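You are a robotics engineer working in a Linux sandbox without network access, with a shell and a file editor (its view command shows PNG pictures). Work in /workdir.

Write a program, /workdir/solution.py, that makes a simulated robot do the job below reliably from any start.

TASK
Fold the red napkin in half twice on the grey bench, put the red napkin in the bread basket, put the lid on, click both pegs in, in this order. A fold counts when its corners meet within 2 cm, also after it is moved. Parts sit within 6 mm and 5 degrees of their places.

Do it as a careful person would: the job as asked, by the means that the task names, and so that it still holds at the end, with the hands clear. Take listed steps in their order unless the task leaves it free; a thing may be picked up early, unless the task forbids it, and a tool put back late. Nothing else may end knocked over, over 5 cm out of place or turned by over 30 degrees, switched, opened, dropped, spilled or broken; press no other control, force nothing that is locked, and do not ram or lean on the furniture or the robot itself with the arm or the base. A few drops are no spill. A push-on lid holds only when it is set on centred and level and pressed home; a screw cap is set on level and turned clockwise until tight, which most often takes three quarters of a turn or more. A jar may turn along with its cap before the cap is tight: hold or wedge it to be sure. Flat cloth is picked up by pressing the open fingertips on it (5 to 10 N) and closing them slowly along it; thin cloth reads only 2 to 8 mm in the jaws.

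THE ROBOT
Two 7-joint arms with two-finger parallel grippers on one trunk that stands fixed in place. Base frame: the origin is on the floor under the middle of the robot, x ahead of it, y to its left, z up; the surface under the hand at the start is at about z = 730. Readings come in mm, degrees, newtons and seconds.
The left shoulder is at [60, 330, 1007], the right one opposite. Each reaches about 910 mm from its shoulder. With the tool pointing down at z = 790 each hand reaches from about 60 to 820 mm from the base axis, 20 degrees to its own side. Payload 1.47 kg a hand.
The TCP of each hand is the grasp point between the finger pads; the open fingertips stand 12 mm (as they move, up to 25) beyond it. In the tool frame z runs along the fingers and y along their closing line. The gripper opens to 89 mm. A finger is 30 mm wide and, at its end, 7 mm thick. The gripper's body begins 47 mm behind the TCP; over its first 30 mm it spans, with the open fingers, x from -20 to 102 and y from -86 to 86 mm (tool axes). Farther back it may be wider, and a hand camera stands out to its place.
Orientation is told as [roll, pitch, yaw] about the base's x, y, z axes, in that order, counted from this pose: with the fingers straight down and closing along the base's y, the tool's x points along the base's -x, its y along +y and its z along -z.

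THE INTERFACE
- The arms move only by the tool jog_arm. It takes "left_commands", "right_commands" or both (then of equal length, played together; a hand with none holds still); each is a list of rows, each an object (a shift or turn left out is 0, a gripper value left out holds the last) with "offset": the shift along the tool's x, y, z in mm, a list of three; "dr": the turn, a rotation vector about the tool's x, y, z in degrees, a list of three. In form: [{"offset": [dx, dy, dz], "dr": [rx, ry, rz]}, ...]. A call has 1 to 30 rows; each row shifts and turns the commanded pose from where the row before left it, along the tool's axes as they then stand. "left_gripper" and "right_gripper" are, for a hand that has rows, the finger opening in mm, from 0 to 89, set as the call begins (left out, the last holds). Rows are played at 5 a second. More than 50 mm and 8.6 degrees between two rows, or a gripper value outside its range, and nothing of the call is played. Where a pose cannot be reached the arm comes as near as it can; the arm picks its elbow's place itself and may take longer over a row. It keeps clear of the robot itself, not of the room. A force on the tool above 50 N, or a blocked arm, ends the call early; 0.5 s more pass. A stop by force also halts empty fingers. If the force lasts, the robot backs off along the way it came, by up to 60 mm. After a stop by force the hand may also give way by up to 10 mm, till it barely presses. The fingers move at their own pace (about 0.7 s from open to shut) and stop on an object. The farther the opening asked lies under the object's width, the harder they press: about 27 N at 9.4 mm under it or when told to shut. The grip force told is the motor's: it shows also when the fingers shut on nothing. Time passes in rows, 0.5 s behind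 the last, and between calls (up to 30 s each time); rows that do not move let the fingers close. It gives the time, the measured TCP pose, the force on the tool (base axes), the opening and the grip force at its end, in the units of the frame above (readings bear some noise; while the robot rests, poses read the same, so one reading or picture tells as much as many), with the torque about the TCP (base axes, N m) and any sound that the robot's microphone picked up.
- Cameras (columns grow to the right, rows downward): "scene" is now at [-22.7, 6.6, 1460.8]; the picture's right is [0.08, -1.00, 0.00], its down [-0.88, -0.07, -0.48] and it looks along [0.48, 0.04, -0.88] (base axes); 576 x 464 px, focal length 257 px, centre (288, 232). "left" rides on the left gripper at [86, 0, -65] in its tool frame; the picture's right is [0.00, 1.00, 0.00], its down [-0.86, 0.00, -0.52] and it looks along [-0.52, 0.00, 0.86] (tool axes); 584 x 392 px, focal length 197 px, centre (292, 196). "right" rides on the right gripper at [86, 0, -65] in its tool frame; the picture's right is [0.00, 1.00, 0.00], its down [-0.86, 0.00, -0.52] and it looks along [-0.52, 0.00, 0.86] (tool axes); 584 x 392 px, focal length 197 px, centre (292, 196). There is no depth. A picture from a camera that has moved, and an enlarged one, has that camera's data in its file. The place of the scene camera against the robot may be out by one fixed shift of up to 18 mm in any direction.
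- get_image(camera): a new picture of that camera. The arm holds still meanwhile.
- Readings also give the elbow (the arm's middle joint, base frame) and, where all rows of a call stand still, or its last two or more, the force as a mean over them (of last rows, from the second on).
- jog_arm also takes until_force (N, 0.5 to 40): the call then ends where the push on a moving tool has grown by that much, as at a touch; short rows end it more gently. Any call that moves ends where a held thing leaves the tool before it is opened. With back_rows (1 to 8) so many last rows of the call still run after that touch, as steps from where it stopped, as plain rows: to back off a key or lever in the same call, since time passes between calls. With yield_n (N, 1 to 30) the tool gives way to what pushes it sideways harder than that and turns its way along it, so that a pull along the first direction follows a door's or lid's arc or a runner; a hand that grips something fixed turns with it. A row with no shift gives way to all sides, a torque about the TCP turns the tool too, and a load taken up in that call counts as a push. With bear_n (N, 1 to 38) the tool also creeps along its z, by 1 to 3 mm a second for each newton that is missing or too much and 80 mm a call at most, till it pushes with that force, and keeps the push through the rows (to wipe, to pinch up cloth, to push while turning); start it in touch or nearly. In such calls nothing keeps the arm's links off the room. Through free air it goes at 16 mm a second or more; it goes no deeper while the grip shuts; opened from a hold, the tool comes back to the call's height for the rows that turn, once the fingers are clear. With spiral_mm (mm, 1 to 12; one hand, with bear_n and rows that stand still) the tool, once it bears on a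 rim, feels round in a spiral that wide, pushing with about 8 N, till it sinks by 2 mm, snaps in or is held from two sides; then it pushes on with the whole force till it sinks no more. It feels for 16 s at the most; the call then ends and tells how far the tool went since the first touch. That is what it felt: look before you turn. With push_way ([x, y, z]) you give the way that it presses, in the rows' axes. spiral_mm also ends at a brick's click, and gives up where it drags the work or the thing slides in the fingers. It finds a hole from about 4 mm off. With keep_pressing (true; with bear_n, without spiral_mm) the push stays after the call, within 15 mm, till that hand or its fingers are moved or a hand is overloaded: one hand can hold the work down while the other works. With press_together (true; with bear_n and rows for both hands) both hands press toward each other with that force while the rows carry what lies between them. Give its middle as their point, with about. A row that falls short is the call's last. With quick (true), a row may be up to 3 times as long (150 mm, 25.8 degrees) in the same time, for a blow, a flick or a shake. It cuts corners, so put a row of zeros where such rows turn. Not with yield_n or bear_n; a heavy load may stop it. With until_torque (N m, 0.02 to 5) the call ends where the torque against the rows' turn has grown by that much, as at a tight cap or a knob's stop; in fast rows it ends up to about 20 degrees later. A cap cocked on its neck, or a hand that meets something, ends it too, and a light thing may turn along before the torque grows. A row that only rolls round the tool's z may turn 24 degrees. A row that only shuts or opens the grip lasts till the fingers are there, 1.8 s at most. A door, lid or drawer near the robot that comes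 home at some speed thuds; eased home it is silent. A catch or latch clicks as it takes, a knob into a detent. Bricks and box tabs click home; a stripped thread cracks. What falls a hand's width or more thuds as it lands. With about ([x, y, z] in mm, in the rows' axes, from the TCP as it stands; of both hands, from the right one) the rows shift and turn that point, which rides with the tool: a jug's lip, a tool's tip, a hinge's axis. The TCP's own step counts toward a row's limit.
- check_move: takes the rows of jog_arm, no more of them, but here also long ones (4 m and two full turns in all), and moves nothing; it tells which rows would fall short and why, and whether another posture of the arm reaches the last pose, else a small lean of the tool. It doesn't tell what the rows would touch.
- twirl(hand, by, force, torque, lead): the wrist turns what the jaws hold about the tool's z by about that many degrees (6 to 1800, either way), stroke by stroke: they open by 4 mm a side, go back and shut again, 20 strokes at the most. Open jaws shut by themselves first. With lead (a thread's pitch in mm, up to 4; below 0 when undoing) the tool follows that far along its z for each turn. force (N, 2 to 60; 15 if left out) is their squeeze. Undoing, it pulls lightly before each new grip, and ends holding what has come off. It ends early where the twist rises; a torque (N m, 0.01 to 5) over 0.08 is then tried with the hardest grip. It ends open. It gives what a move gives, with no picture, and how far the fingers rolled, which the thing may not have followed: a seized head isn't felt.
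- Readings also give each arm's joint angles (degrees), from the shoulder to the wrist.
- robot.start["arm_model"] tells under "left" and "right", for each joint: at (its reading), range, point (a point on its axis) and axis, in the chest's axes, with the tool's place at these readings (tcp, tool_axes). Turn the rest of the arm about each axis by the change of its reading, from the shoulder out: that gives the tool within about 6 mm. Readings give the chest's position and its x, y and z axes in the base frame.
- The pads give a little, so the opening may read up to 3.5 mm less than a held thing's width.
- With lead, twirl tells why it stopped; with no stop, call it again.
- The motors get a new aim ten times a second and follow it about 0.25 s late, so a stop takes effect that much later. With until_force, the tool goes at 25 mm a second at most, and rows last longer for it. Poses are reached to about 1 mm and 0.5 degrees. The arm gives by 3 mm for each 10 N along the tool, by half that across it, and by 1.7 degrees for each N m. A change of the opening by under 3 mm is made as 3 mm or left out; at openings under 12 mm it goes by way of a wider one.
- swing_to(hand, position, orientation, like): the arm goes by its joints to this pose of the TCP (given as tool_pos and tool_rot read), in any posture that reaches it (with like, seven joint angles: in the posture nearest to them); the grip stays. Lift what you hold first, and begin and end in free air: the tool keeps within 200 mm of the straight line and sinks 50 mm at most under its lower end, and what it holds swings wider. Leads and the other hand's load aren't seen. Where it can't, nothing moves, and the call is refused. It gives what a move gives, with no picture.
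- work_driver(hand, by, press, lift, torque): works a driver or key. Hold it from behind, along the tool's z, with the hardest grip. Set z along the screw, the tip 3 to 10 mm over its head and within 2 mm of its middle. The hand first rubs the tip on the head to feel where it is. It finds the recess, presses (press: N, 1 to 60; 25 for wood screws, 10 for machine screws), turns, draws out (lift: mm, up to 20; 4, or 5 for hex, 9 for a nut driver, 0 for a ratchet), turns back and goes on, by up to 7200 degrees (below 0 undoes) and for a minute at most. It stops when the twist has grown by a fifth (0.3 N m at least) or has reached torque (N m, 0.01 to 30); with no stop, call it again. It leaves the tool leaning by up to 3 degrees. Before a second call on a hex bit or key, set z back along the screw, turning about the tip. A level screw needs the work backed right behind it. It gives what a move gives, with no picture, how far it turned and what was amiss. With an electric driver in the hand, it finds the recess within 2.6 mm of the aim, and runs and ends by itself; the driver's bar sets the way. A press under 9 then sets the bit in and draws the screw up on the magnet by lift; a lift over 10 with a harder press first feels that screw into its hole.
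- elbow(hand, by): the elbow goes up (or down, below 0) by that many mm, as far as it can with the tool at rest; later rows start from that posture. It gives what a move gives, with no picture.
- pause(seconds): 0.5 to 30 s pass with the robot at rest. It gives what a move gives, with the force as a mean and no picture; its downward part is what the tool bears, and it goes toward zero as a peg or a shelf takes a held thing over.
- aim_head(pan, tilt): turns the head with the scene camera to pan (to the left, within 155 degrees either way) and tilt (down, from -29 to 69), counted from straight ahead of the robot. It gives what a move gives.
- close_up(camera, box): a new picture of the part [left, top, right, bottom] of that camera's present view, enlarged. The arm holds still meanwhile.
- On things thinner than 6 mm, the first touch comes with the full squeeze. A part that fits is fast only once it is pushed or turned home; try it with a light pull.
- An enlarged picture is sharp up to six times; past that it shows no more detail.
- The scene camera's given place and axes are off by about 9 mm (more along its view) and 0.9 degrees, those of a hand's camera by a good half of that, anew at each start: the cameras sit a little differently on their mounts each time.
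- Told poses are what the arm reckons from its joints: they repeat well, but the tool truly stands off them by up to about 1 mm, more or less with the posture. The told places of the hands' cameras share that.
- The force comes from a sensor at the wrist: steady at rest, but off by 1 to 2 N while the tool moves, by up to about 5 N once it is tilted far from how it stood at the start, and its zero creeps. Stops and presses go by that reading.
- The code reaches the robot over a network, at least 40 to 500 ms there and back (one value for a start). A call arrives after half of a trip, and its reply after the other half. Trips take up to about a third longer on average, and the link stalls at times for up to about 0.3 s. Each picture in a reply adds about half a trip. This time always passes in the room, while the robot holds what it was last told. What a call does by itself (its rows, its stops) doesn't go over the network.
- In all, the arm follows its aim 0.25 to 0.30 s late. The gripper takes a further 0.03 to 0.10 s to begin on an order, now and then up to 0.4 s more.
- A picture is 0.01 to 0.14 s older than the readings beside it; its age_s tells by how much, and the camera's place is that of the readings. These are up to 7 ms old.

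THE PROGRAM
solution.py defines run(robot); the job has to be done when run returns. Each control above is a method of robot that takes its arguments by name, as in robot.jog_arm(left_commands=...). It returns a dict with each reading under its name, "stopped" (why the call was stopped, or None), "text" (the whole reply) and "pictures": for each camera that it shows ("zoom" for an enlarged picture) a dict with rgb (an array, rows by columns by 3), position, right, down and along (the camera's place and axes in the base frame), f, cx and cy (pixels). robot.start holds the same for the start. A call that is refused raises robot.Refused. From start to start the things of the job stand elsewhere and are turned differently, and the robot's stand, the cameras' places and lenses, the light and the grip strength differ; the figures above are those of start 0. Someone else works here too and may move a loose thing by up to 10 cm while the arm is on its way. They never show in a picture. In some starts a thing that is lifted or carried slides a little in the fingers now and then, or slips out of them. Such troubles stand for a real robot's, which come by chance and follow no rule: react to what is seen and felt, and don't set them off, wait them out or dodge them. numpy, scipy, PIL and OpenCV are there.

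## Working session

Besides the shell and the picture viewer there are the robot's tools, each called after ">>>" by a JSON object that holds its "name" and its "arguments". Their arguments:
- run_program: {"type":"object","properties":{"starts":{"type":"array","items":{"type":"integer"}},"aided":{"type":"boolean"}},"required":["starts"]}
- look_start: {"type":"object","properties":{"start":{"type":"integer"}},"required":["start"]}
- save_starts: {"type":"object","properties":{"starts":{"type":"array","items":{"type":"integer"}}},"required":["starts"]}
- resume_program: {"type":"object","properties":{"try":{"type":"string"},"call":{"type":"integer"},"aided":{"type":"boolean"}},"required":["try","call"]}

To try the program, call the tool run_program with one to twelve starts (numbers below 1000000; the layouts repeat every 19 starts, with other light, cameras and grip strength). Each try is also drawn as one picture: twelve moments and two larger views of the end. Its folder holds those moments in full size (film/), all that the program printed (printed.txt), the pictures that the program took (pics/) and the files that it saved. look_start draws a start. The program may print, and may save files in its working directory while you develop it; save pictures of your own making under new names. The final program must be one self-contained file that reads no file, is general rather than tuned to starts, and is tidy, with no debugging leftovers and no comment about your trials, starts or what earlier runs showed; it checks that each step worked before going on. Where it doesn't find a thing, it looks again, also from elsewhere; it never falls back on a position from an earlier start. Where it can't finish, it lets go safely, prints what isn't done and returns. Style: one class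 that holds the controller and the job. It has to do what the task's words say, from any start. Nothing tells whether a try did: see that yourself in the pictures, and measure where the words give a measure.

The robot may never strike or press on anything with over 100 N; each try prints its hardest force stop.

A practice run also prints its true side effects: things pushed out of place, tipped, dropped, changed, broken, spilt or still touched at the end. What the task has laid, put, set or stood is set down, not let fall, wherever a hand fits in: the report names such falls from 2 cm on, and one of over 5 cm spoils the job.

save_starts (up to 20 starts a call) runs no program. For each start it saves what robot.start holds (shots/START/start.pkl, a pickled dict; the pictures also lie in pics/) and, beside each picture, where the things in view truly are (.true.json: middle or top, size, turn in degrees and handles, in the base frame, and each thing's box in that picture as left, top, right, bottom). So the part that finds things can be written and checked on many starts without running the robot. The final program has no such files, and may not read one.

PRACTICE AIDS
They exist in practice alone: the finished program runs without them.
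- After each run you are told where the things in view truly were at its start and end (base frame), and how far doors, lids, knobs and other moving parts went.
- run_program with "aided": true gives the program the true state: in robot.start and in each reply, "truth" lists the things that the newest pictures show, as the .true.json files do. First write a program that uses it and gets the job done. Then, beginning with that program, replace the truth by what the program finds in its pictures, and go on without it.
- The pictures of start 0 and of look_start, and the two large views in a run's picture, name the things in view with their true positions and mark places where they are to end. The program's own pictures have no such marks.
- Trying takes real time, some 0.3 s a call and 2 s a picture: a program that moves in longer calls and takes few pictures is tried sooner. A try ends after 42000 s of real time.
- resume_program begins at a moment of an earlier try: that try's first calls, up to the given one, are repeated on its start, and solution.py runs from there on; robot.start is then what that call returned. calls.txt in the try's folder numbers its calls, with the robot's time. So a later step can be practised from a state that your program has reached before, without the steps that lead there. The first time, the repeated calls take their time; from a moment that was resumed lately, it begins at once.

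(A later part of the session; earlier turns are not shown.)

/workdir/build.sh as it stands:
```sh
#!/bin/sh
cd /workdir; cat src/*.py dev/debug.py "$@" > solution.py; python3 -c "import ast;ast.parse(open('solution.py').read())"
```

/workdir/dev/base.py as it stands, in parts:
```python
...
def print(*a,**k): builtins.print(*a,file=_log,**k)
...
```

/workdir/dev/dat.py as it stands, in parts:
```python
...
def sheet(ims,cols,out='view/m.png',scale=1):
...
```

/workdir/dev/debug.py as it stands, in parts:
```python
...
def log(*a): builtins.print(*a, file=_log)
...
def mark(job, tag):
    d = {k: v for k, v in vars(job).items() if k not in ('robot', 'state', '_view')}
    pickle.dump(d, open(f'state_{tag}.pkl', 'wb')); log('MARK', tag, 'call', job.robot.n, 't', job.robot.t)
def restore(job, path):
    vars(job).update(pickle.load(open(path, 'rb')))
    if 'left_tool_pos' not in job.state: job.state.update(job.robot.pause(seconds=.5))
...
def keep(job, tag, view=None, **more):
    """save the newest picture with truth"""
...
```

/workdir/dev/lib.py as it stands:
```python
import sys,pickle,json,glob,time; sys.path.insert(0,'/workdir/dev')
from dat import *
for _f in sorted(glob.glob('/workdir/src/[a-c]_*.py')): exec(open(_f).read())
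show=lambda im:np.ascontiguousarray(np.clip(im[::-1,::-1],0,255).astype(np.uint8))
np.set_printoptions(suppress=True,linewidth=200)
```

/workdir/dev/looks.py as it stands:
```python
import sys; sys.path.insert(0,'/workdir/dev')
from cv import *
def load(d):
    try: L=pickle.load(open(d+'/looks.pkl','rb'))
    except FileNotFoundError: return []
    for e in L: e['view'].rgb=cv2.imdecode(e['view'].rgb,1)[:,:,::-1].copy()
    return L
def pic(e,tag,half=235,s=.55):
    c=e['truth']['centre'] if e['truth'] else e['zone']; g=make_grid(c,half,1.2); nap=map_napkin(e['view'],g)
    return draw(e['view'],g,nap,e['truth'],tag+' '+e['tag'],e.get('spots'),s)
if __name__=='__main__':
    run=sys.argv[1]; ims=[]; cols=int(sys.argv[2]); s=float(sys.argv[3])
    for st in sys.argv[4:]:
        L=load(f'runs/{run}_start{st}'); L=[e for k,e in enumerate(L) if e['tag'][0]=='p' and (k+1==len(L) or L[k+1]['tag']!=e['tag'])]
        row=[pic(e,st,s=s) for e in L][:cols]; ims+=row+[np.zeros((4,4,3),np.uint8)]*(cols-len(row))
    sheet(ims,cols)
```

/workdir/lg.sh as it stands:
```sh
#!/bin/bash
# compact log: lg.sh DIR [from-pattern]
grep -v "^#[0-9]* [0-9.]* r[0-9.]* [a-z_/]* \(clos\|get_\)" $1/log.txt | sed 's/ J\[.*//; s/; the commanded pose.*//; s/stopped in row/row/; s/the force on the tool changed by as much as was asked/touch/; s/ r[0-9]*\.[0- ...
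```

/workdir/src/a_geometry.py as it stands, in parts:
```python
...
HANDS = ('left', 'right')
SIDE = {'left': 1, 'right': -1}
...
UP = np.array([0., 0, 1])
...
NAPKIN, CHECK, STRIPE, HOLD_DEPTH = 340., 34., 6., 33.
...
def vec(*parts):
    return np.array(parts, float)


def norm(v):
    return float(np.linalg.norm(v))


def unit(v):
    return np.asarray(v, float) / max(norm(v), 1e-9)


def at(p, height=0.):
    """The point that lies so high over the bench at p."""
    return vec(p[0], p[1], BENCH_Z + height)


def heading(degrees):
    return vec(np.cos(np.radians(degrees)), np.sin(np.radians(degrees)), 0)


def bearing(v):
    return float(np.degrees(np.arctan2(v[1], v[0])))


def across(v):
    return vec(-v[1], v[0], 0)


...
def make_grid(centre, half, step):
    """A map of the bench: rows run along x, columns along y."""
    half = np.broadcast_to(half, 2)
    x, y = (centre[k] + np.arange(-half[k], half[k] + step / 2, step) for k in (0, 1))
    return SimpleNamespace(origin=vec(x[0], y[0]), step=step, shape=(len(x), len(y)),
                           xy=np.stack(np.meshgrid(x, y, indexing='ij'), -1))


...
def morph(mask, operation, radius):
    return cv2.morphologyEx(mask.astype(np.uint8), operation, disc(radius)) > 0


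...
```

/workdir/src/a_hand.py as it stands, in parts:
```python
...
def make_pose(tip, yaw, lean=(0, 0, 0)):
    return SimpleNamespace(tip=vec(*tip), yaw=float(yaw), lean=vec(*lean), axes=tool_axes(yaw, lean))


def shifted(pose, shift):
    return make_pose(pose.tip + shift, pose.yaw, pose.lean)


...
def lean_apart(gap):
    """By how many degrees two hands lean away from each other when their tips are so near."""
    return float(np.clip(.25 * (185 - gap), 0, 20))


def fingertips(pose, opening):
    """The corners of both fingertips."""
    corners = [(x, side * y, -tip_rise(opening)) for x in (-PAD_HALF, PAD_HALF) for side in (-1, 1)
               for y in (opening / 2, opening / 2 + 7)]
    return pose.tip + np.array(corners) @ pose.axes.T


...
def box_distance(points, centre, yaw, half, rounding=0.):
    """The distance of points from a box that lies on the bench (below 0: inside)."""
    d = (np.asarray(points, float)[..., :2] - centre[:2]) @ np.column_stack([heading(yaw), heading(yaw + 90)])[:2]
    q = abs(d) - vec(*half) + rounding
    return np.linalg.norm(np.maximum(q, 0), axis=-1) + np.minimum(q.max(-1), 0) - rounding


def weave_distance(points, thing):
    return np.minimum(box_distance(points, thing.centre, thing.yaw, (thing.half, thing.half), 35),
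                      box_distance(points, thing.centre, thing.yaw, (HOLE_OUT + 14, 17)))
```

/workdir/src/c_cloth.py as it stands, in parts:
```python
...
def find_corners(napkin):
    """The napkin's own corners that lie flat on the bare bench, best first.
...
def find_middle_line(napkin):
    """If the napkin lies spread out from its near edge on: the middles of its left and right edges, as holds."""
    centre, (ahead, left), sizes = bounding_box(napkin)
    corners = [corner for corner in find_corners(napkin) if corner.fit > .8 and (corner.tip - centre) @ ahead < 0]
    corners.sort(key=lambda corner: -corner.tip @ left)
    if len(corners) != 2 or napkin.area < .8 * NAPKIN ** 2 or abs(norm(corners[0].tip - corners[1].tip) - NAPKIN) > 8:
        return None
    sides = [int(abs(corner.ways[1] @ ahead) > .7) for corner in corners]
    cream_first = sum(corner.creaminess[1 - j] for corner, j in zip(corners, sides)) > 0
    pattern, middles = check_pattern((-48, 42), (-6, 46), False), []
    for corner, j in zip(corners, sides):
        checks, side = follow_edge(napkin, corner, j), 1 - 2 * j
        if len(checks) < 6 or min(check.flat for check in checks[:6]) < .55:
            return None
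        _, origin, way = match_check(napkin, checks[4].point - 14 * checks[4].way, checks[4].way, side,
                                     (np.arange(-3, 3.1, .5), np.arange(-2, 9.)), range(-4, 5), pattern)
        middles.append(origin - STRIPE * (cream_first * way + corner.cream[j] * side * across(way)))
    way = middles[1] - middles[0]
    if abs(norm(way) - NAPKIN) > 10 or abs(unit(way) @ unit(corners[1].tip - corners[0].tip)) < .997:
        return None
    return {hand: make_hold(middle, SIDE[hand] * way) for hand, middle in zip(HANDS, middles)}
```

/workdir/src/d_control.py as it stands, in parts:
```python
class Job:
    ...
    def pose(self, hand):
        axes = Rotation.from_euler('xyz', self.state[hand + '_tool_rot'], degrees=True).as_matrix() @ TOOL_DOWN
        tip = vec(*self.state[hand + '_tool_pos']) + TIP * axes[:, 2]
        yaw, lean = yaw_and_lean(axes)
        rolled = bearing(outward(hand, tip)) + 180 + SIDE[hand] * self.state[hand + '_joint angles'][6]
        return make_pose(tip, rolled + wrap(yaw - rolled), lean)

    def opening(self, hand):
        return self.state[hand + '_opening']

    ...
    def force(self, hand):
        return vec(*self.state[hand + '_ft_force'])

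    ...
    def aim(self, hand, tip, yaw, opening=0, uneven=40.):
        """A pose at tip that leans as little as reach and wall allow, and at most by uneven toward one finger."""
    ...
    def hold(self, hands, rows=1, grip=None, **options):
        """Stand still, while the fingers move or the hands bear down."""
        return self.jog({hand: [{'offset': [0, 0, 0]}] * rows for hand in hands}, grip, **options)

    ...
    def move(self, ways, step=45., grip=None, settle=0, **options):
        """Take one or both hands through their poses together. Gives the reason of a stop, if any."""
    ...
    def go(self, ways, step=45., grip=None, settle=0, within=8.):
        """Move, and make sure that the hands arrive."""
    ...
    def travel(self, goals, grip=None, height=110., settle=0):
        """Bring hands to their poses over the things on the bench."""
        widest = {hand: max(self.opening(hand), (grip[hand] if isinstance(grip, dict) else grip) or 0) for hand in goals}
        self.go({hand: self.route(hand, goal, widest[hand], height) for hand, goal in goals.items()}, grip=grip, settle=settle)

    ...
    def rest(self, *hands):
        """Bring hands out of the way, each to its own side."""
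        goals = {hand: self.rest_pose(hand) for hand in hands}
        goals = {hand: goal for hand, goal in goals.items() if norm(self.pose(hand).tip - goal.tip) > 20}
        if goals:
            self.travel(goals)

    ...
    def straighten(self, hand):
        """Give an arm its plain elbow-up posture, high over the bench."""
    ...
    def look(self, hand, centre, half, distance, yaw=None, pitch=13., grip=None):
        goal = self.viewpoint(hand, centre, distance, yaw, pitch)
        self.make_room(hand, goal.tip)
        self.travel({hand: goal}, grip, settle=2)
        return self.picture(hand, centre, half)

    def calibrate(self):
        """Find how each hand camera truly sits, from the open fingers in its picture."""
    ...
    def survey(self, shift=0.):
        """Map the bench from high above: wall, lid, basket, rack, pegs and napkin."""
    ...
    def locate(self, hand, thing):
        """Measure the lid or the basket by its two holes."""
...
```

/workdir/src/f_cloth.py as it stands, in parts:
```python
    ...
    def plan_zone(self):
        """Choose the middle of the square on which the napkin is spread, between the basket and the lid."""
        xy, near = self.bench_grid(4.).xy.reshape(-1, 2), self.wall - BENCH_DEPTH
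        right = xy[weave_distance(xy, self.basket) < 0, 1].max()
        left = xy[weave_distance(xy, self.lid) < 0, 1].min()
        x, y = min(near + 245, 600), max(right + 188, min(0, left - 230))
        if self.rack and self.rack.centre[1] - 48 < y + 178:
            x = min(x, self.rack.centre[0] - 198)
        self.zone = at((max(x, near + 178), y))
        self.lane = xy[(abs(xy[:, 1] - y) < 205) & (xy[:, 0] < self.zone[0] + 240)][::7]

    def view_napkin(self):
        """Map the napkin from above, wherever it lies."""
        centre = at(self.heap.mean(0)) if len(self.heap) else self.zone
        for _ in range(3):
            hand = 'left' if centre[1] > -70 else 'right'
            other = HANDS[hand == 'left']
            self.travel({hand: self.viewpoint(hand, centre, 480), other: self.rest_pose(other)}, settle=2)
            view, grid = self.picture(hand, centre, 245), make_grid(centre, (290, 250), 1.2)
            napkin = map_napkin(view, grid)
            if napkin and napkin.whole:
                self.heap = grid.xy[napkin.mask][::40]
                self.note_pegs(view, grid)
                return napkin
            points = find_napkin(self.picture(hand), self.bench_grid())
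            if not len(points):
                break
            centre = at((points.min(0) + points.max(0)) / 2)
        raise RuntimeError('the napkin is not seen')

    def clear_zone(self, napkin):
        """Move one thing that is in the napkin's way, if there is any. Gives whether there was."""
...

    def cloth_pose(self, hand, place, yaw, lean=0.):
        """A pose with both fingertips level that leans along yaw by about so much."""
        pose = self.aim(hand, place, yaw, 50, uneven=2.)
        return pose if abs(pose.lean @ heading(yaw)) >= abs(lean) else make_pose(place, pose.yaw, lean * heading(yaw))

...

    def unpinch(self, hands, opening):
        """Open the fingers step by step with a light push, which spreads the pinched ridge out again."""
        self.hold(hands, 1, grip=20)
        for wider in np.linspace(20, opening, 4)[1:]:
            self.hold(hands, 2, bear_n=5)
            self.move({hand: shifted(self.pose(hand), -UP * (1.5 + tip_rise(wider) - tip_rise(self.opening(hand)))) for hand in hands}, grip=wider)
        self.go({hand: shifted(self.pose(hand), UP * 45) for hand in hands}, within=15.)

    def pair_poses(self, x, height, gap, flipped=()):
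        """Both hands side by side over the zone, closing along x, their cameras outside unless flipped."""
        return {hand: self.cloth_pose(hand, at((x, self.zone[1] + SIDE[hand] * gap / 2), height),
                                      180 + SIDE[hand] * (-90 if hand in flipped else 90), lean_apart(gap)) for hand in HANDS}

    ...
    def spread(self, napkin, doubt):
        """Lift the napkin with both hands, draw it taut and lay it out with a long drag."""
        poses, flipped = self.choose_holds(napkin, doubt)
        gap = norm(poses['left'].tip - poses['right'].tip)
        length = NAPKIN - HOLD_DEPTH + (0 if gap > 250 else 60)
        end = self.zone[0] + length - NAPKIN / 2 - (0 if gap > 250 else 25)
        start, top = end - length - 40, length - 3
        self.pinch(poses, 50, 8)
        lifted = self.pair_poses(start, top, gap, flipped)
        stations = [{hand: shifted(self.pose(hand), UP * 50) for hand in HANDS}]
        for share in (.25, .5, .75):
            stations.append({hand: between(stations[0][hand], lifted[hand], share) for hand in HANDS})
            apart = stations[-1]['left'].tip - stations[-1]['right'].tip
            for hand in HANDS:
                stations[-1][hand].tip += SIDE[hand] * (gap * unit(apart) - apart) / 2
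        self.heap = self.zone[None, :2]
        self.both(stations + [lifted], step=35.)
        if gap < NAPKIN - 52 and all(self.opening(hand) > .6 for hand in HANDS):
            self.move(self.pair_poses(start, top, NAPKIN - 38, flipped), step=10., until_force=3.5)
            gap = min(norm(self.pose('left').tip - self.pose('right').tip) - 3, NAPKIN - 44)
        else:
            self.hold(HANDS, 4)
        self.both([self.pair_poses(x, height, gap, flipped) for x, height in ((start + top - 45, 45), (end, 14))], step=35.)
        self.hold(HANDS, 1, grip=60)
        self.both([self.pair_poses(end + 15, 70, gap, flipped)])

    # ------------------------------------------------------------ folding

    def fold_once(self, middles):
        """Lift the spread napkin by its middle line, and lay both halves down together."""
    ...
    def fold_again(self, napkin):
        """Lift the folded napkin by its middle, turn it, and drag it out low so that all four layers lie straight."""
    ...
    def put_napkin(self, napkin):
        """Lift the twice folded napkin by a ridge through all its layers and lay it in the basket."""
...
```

View /workdir/view/m.png

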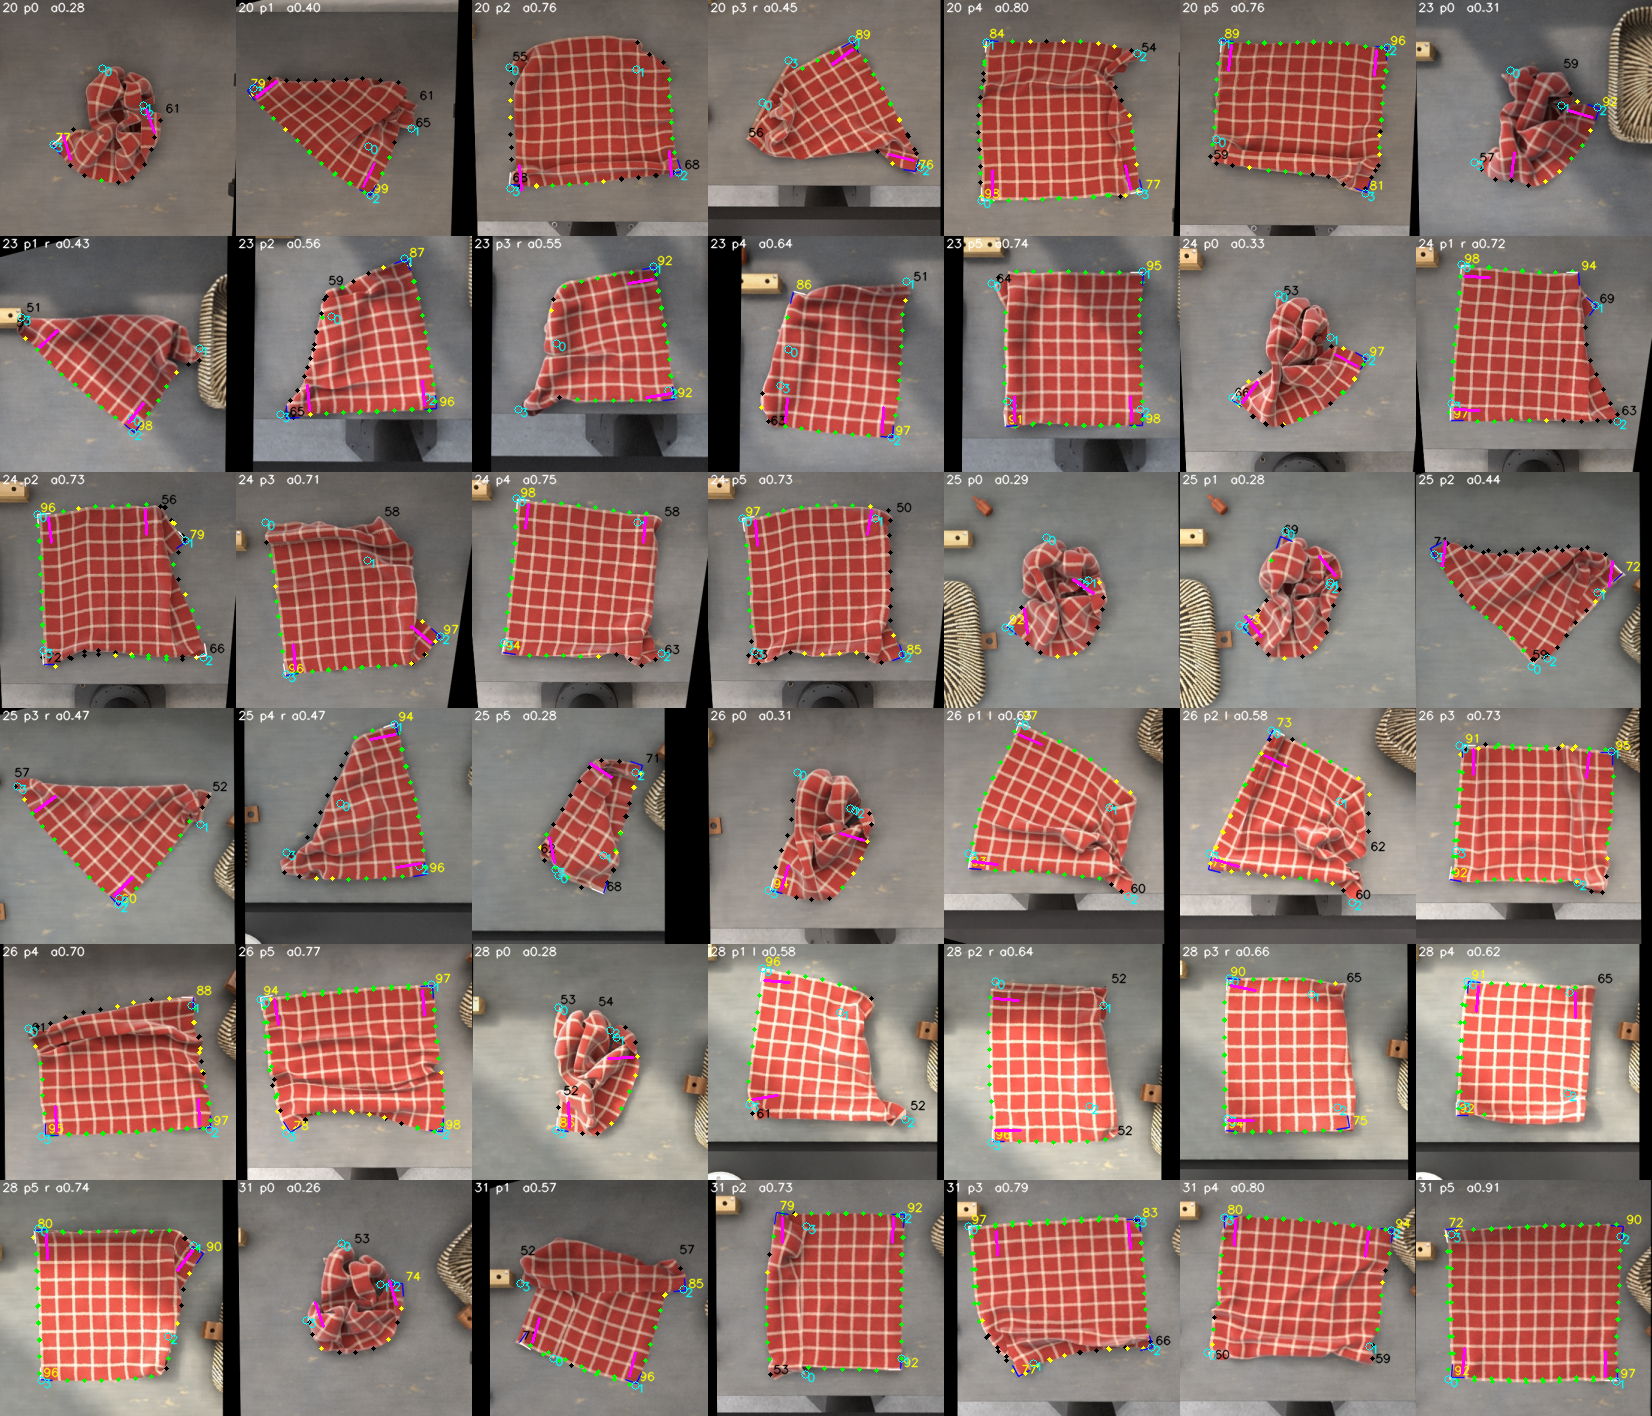

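```bash
cd /workdir; grep MARK runs/041_start30/log.txt | head -4; cat > dev/k3.py <<'E'
def smooth(job, nap, way, dist, force=4, op=0):
    corners = [c for c in find_corners(nap) if c.fit > .8]
    corners = sorted(corners, key=lambda c: -c.tip @ way)[:2]; corners.sort(key=lambda c: -c.tip[1])
    line = unit(corners[1].tip - corners[0].tip); out = across(line) * np.sign(across(line) @ way)
    poses = {h: job.cloth_pose(h, c.tip + SIDE[h] * 45 * line - 14 * out, bearing(SIDE[h] * line)) for h, c in zip(HANDS, corners)}
    low = {hand: shifted(pose, UP * (2 + pose.tip[2] - fingertips(pose, op)[:, 2].min())) for hand, pose in poses.items()}
    job.travel({hand: shifted(pose, UP * 22) for hand, pose in low.items()}, grip=op, height=95.)
    job.move(low, step=6., until_force=force)
    job.hold(poses, 2, bear_n=force)
    job.move({h: shifted(job.pose(h), out * dist) for h in HANDS}, step=10., bear_n=force)
    job.go({h: shifted(job.pose(h), UP * 50) for h in HANDS})
def main(job):
    restore(job, '../041_start30/state_n2.pkl')
    nap = job.view_napkin(); keep(job, 'p0')
    smooth(job, nap, vec(-1, 0, 0), 60)
    nap = job.view_napkin(); keep(job, 'p1')
    smooth(job, nap, vec(-1, 0, 0), 40)
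    nap = job.view_napkin(); keep(job, 'p2')
E
./build.sh dev/k3.py
```

```text
MARK n0 call 19 t 30.2
MARK n1 call 31 t 63.1
MARK n2 call 43 t 96.8
MARK n3 call 62 t 137.3
```

>>> {"name": "resume_program", "arguments": {"try": "041_start30", "call": 43, "aided": true}}

```text
start 30: the program ran to its end; ended at 127 s after 16 calls; force stops 0; side effects: none; picture: runs/042_start30/film.png
truly, at the start (base frame, mm): red napkin middle [569.0, 9.0, 754.0], its own corners [[657.0, 98.0, 736.0], [614.0, -18.0, 731.0], [642.0, -4.0, 777.0], [515.0, 84.0, 731.0]], 22% lying open; bread basket top [631.0, -361.0, 734.0], turned 3.0 degrees; bread basket middle [631.0, -361.0, 757.0], turned 3.0 degrees; woven basket lid middle [511.0, 324.0, 757.0], turned -88.0 degrees; red lid peg middle [732.0, 328.0, 740.0], turned 2.0 degrees; red lid peg middle [820.0, 224.0, 740.0], turned 75.0 degrees
truly, at the end (base frame, mm): red napkin middle [521.0, -5.0, 731.0], its own corners [[354.0, 172.0, 732.0], [697.0, 157.0, 731.0], [685.0, -169.0, 755.0], [346.0, -170.0, 732.0]], 99% lying open; grey bench top [625.0, -10.0, 730.0], turned -90.0 degrees; bread basket top [631.0, -361.0, 734.0], turned 3.0 degrees; bread basket middle [631.0, -361.0, 757.0], turned 3.0 degrees; woven basket lid middle [511.0, 324.0, 757.0], turned -88.0 degrees; red lid peg middle [732.0, 328.0, 740.0], turned 2.0 degrees; red lid peg middle [820.0, 224.0, 740.0], turned 75.0 degrees
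truly, parts that move: second right window handle turns from 0 (shut) to 90 (open) degrees: 0 at the start, 0 to 0 on the way, 0 at the end; second left window handle turns from 0 (shut) to 90 (open) degrees: 0 at the start, 0 to 0 on the way, 0 at the end
```

```bash
cd /workdir; ./lg.sh runs/042_start30 200 | tail -22; python3 dev/looks.py 042 3 .9 30
```

```text
#1 98.8 view_napkin/travel left=5 right=5 l [ 516.1 -76.1 1107. ] y-90 l[16. 13.] F[-0.2, -0.1, 0.1] o59.9/0 r [ 400.7 -439.9 1010.7] y90 F[0.1, 0.2, 0.0] o59.9/0
RES p0 call 2 t 99 sides 277 285 307 342 diag 423 431 open 0.87 top 29.0
#3 103.8 smooth/travel left=12 right=12 leftG=0.0 rightG=0.0 l [466.7 112.2 753.6] y-92 F[0.1, -0.1, 0.1] o0.0/21 r [ 458.6 -134.4 753.5] y88 F[0.0, -0.1, 0.2] o0.0/20
#4 106.2 smooth left=4 right=4 until_force=4 l [465.1 112.1 732. ] y-92 F[0.1, 0.0, 0.1] o0.0/20 r [ 455.7 -131.8 730.8] y88 F[0.2, -0.3, 1.1] o0.0/21
#5 107.3 smooth/hold left=2 right=2 bear_n=4 l [465.5 111.9 730.7] y-92 F[-0.9, 0.8, 4.5] o0.0/20 r [ 455.9 -131.7 730.6] y88 F[-0.9, -1.0, 4.4] o0.0/21
#6 109.3 smooth left=7 right=7 bear_n=4 l [407.2 113.9 730.8] y-92 F[1.6, -0.1, 4.0] o0.0/20 r [ 398.2 -128.7 730.6] y88 F[2.0, -0.2, 6.0] o0.0/20
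#7 110.4 smooth left=2 right=2 l [404.7 114.7 778.7] y-92 F[-0.3, -0.3, -0.2] o0.0/20 r [ 395.4 -129.6 778.6] y88 F[-0.2, -0.2, 0.3] o0.0/20
#8 113.7 view_napkin/travel left=13 right=13 l [ 516.7 -77. 1106.8] y-90 l[17. 13.] F[-0.1, -0.3, 0.3] o0.0/20 r [ 400. -440.1 1009.8] y90 F[0.0, 0.1, -0.1] o0.0/20
RES p1 call 9 t 114 sides 341 327 338 342 diag 475 478 open 0.99 top 25.0
#10 117.4 smooth/travel left=12 right=12 leftG=0.0 rightG=0.0 l [404.1 122. 754.2] y-92 F[-0.4, 0.1, 0.3] o0.0/21 r [ 398.4 -128. 753.6] y89 F[-0.1, -0.5, -0.1] o0.0/20
#11 119.0 smooth left=4 right=4 until_force=4 l [405.4 120.5 732.7] y-91 F[-0.1, -0.1, 0.1] o0.0/20 r [ 398.3 -130.9 732.1] y88 F[0.1, -0.3, 0.2] o0.0/20
#12 120.0 smooth/hold left=2 right=2 bear_n=4 l [405.6 120.8 730.9] y-91 F[-1.1, 0.3, 4.2] o0.0/21 r [ 398.9 -130.9 730.5] y89 F[-0.5, -0.4, 3.7] o0.0/20
#13 121.7 smooth left=5 right=5 bear_n=4 l [366.9 121.2 730.9] y-91 F[1.2, 0.2, 4.3] o0.0/20 r [ 360.7 -129.4 730.4] y88 F[1.2, -0.5, 4.5] o0.0/20
#14 123.0 smooth left=2 right=2 l [365.1 121.2 778.7] y-92 F[0.0, 0.0, -0.1] o0.0/21 r [ 358.7 -129.4 779. ] y89 F[0.1, -0.1, 0.2] o0.0/20
#15 126.3 view_napkin/travel left=13 right=13 l [ 495.8 -76.3 1105.1] y-90 l[13. 13.] F[-0.1, 0.0, 0.2] o0.0/20 r [ 399.6 -439.3 1010.9] y90 F[0.3, 0.0, -0.1] o0.0/21
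RES p2 call 16 t 126 sides 343 327 339 342 diag 475 479 open 0.99 top 25.0
```

View /workdir/view/m.png

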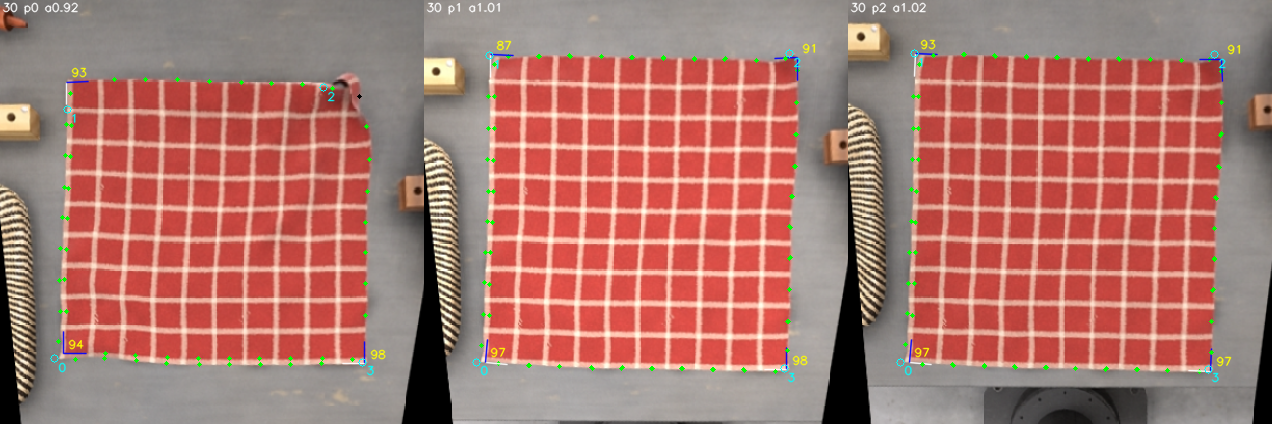

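```bash
cd /workdir; cat dev/dat.py; ls shots | head -50 | tr '\n' ' '; python3 - <<'E'
import json,glob
for f in sorted(glob.glob('shots/3/pics/*scene*.true.json')+glob.glob('shots/3/*scene*.true.json'))[:1]:
    d=json.load(open(f)); print(f, type(d)); 
    for t in (d if isinstance(d,list) else d.get('things',d)): print(str(t)[:260])
E
```

```text
import pickle,cv2,numpy as np
def loadrun(d):
    L=pickle.load(open(d+'/data.pkl','rb'))
    for e in L:
        e['pic']['rgb']=cv2.imdecode(e['pic']['rgb'],1)[:,:,::-1].copy()
        for k in('position','right','down','along'): e['pic'][k]=np.array(e['pic'][k],float)
    return L
def sheet(ims,cols,out='view/m.png',scale=1):
    ims=[cv2.resize(i,None,fx=scale,fy=scale,interpolation=cv2.INTER_AREA if scale<1 else cv2.INTER_CUBIC) for i in ims]
    h=max(i.shape[0] for i in ims);w=max(i.shape[1] for i in ims);r=(len(ims)+cols-1)//cols
    W=np.zeros((h*r,w*cols,3),np.uint8)
    for k,i in enumerate(ims):
        if i.ndim==2: i=np.dstack([i]*3)
        W[k//cols*h:k//cols*h+i.shape[0],k%cols*w:k%cols*w+i.shape[1]]=i
    cv2.imwrite(out,W[:,:,::-1])
0 1 10 11 12 13 14 15 16 17 18 19 2 3 4 5 6 7 8 9 shots/3/pics/000_scene.true.json <class 'dict'>
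{'name': 'red napkin', 'centre': [404.0, 1.0, 751.0], 'corners': [[307.0, 20.0, 749.0], [386.0, -107.0, 731.0], [491.0, -6.0, 731.0], [472.0, 85.0, 732.0]], 'top_z': 800.0, 'own_corners': [[472.0, 85.0, 732.0], [430.0, -34.0, 730.0], [445.0, -37.0, 731.0], [35
{'name': 'grey bench', 'top': [475.0, -10.0, 730.0], 'size': [1380.0, 580.0], 'yaw': -90.0}
{'name': 'bread basket', 'top': [458.0, -444.0, 734.0], 'size': [220.0, 220.0], 'yaw': 134.0}
{'name': 'bread basket', 'centre': [458.0, -444.0, 757.0], 'size': [244.0, 314.0, 54.0], 'yaw': 134.0, 'tilt': 0, 'foot_top_z': [730.0, 784.0], 'box': [386, 173, 496, 266]}
{'name': 'woven basket lid', 'centre': [377.0, 337.0, 757.0], 'size': [257.0, 318.0, 54.0], 'yaw': -94.0, 'tilt': 0, 'foot_top_z': [730.0, 784.0], 'box': [121, 198, 225, 295]}
{'name': 'red lid peg', 'centre': [705.0, 162.0, 740.0], 'size': [21.0, 21.0, 46.0], 'yaw': 73.0, 'tilt': 90, 'foot_top_z': [730.0, 751.0], 'box': [239, 156, 252, 163]}
{'name': 'red lid peg', 'centre': [691.0, 292.0, 740.0], 'size': [21.0, 21.0, 46.0], 'yaw': 101.0, 'tilt': 90, 'foot_top_z': [730.0, 751.0], 'box': [201, 159, 215, 166]}
```

```bash
cd /workdir; cat > dev/t10.py <<'E'
from lib import *
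racks={}
for d in glob.glob('/workdir/runs/041_start*'):
    j=pickle.load(open(d+'/state_n0.pkl','rb')); racks[int(d.split('start')[1])%19]=j['rack'].centre
ims=[]
for s in range(19):
    d=json.load(open(f'/workdir/shots/{s}/pics/000_scene.true.json')); T=d if isinstance(d,list) else d.get('things',d)
    g=lambda n,k:[t for t in T if t['name']==n and k in t]
    bench=g('grey bench','top')[0]['top']; b=g('bread basket','centre')[0]; l=g('woven basket lid','centre')[0]
    B=SimpleNamespace(centre=vec(*b['centre']),yaw=b['yaw']+90,half=123.); L=SimpleNamespace(centre=vec(*l['centre']),yaw=l['yaw']+90,half=129.)
    rk=racks.get(s,vec(bench[0]+78,bench[1]+242,0))
    G=make_grid((bench[0],0),(300,640),4.); xy=G.xy
    im=np.full(G.shape+(3,),150,np.uint8); im[weave_distance(xy,B)<0]=(200,170,60); im[weave_distance(xy,L)<0]=(200,200,160); im[box_distance(xy,rk,90,(46,17))<0]=(255,255,0)
    for p in g('red lid peg','centre'): im[np.linalg.norm(xy-vec(*p['centre'][:2]),axis=-1)<18]=(200,60,0)
    n=g('red napkin','centre')[0]; im[np.linalg.norm(xy-vec(*n['centre'][:2]),axis=-1)<80]=(255,0,0)
    im[:,abs(xy[0,:,1])<2.1]=0
    im=show(im); cv2.putText(im,f'{s} near{bench[0]-300:.0f} y{bench[1]:.0f}',(2,12),0,.45,(0,0,0),1); im[:,-2:]=0; im[-2:]=0; ims.append(im)
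    print(s,bench,rk.round(),B.centre.round(),B.yaw)
sheet(ims,4,out='/workdir/view/m.png')
E
cd dev; python3 t10.py
```

```text
0 [475.0, 40.0, 730.0] [553. 282.   0.] [ 450. -345.  757.] 35.0
1 [525.0, 40.0, 730.0] [602. 284. 730.] [ 464. -425.  757.] -80.0Traceback (most recent call last):
  File "/workdir/dev/t10.py", line 9, in <module>
    bench=g('grey bench','top')[0]['top']; b=g('bread basket','centre')[0]; l=g('woven basket lid','centre')[0]
          ~~~~~~~~~~~~~~~~~~~~~^^^
IndexError: list index out of range
```

View /workdir/view/m.png

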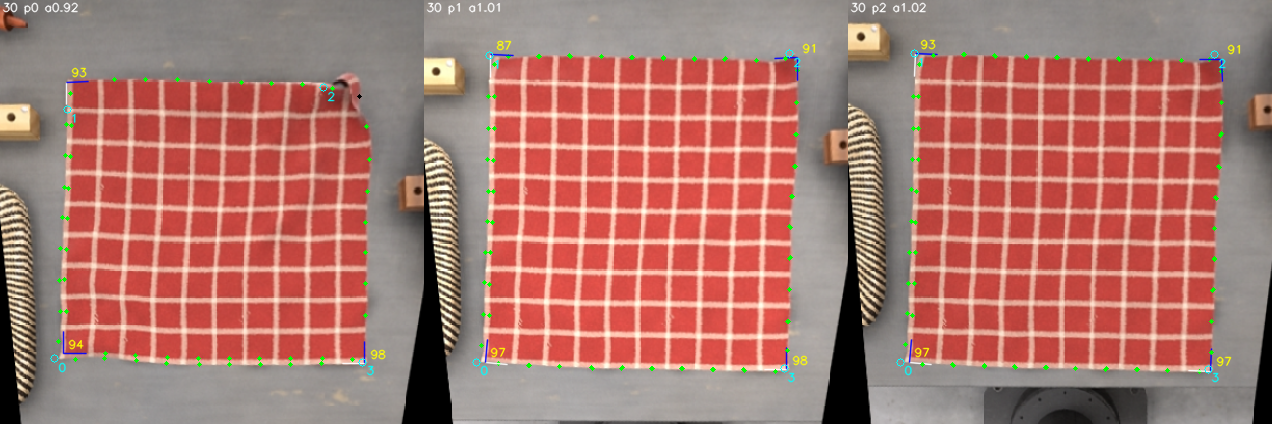

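```bash
cd /workdir/dev; python3 - <<'E'
s=open('t10.py').read()
s=s.replace("d=json.load(open(f'/workdir/shots/{s}/pics/000_scene.true.json')); T=d if isinstance(d,list) else d.get('things',d)","T=sum((json.load(open(f))['things'] for f in sorted(glob.glob(f'/workdir/shots/{s}/pics/*.true.json'))),[])")
s=s.replace("bench=g('grey bench','top')[0]['top'];","bench=(g('grey bench','top') or [dict(top=[racks.get(s,[553])[0]-78,-10,0])])[0]['top'];")
s=s.replace("    print(s,bench,rk.round(),B.centre.round(),B.yaw)\n","")
open('t10.py','w').write(s)
E
python3 t10.py
```

```text
(no output)
```

View /workdir/view/m.png

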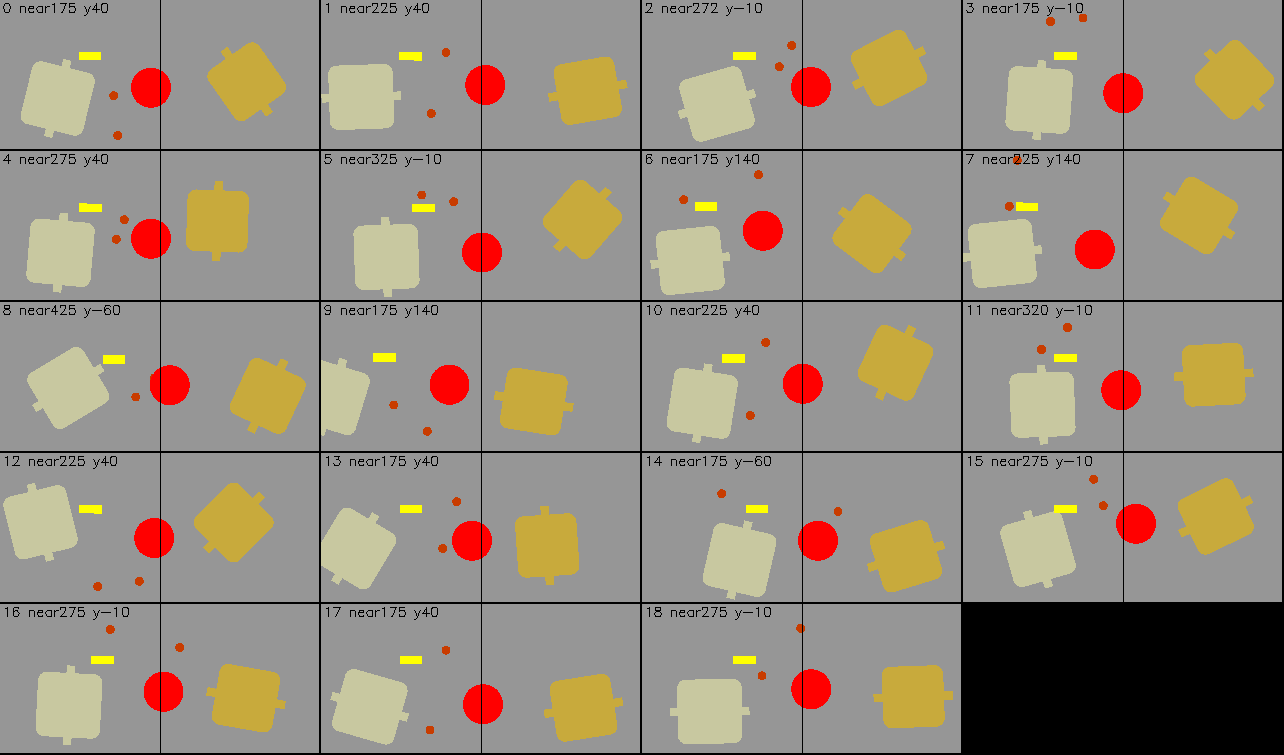

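```bash
cd /workdir; python3 - <<'E'
p='src/f_cloth.py'; s=open(p).read()
a=s.index('        x, y = min(near + 245, 600)'); b=s.index('    def view_napkin(')
s=s[:a]+'''        x, y = max(near + 185, min(near + 235, 530)), max(right + 188, min(0, left - 230))
        if self.rack and self.rack.centre[1] - 46 < y + 188:
            x, y = near + 185, max(self.rack.centre[1] - 234, (right + self.rack.centre[1] - 46) / 2)
        self.zone = at((x, y))
        self.lane = xy[(abs(xy[:, 1] - y) < 205) & (xy[:, 0] < x + 265)][::7]

'''+s[b:]
a=s.index('    def cloth_pose('); b=s.index('    def unpinch(')
s=s[:a]+'''    def cloth_pose(self, hand, place, yaw, lean=0., uneven=2.):
        """A pose with both fingertips about level that leans along yaw by at least so much."""
        pose = self.aim(hand, place, yaw, 50, uneven)
        return make_pose(place, pose.yaw, pose.lean + max(0, lean - pose.lean @ heading(yaw)) * heading(yaw)) if lean else pose

    def press(self, poses, opening, force):
        """Set the fingertips on the napkin and bear on it."""
        low = {hand: shifted(pose, UP * (2 + pose.tip[2] - fingertips(pose, opening)[:, 2].min())) for hand, pose in poses.items()}
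        self.travel({hand: shifted(pose, UP * 22) for hand, pose in low.items()}, grip=opening, height=95.)
        self.move(low, step=6., until_force=force)
        for _ in range(5):
            self.hold(poses, 2, bear_n=force)
            if all(self.force(hand)[2] > force / 2 for hand in poses):
                break

    def pinch(self, poses, opening, force):
        """Press the open fingertips on the napkin and close them along it."""
        self.press(poses, opening, force)
        if self.hold(poses, 1, grip=0, bear_n=force, limit=True):
            self.hold(poses, 1, grip=0, bear_n=force)
        self.move({hand: shifted(self.pose(hand), UP * 12) for hand in poses})
        if not all(.6 < self.opening(hand) < 17 for hand in poses):
            raise RuntimeError('the napkin was not caught')

'''+s[b:]
s=s.replace("180 + SIDE[hand] * (-90 if hand in flipped else 90), lean_apart(gap)) for hand in HANDS}","180 + SIDE[hand] * (-90 if hand in flipped else 90), lean_apart(gap), 40.) for hand in HANDS}")
s=s.replace('''        length = NAPKIN - HOLD_DEPTH + (0 if gap > 250 else 60)
        end = self.zone[0] + length - NAPKIN / 2 - (0 if gap > 250 else 25)
        start, top = end - length - 40, length - 3
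''','''        length, end = NAPKIN - HOLD_DEPTH + 50 * (gap < 250), self.zone[0] + 215
        start, top = end - length - 50, length - 3
''')
a=s.index('    # ------------------------------------------------------------ folding')
s=s[:a]+'''    def smooth(self, napkin):
        """Draw the napkin toward the robot by its near edge, which rolls out what lies folded under it.

        Gives whether it lay open enough for that, and with room to be drawn.
        """
        inner = napkin.grid.xy[morph(napkin.mask, cv2.MORPH_ERODE, 15 / napkin.grid.step)]
        places = {hand: at(inner[np.argmax(inner @ vec(-1, SIDE[hand] * .5))]) for hand in HANDS}
        line, middle = places['left'] - places['right'], (places['left'] + places['right']) / 2
        goal = at((max(self.zone[0] - 165, middle[0] - 110), self.zone[1]))
        goal[1] = middle[1] + np.clip(goal[1] - napkin.centre[1], -20, 20)
        if napkin.area < .55 * NAPKIN ** 2 or line[1] < 190 or abs(line[0]) > 90 or middle[0] - goal[0] < 40:
            return False
        self.press({hand: self.cloth_pose(hand, places[hand], 180 + SIDE[hand] * 90) for hand in HANDS}, 0, 4)
        ends = {hand: goal + SIDE[hand] * norm(line) / 2 * unit(line * vec(.5, 1, 0)) for hand in HANDS}
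        self.move({hand: shifted(self.pose(hand), ends[hand] - places[hand]) for hand in HANDS}, step=12., bear_n=4)
        self.go({hand: shifted(self.pose(hand), UP * 50) for hand in HANDS})
        self.heap = self.zone[None, :2]
        return True

'''+s[a:]
open(p,'w').write(s)
p='src/c_cloth.py'; s=open(p).read()
s=s.replace("    if len(corners) != 2 or napkin.area < .8 * NAPKIN ** 2 or abs(norm(corners[0].tip - corners[1].tip) - NAPKIN) > 8:\n        return None\n",
"    if len(corners) != 2 or napkin.area < .96 * NAPKIN ** 2 or abs(norm(corners[0].tip - corners[1].tip) - NAPKIN) > 8:\n        return None\n")
open(p,'w').write(s)
E
cat > dev/k2.py <<'E'
def recover(job):
    for h in HANDS:
        if job.opening(h) < 30:
            job.hold([h], 1, grip=60)
    job.rest(*HANDS)
def upkeep(job):
    for h in HANDS:
        J = job.state[h + '_joint angles']
        if max(abs(J[0]), abs(J[2])) > 70: job.straighten(h)
def main(job):
    job.calibrate()
    for h in HANDS: job.straighten(h)
    job.survey(); job.locate('right', job.basket); job.locate('left', job.lid); mid = None; job.plan_zone(); log('RES zone', job.zone, job.wall, len(job.pegs))
    passes = 0; tag = 'p0'
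    for n in range(22):
        try:
            upkeep(job)
            nap = job.view_napkin(); keep(job, tag); mark(job, 'n%d' % n)
            if job.clear_zone(nap): log('RES cleared'); continue
            mid = find_middle_line(nap)
            if mid: break
            if job.smooth(nap): tag = 'p%ds' % passes; continue
            if passes >= 6: break
            passes += 1; tag = 'p%d' % passes; job.spread(nap, 0 if passes < 5 else 20)
        except RuntimeError as e:
            log('RES RETRY', e); recover(job)
    if not mid: return
    mark(job, 'flat')
    job.fold_once(mid); nap = job.view_napkin(); keep(job, 'half'); mark(job, 'half')
    job.fold_again(nap); nap = job.view_napkin(); keep(job, 'quarter'); mark(job, 'quarter')
    job.put_napkin(nap); job.look('right', at(job.basket.centre, 10), 170, 390); keep(job, 'in'); mark(job, 'in')
E
./build.sh dev/k2.py
```

```text
(no output)
```

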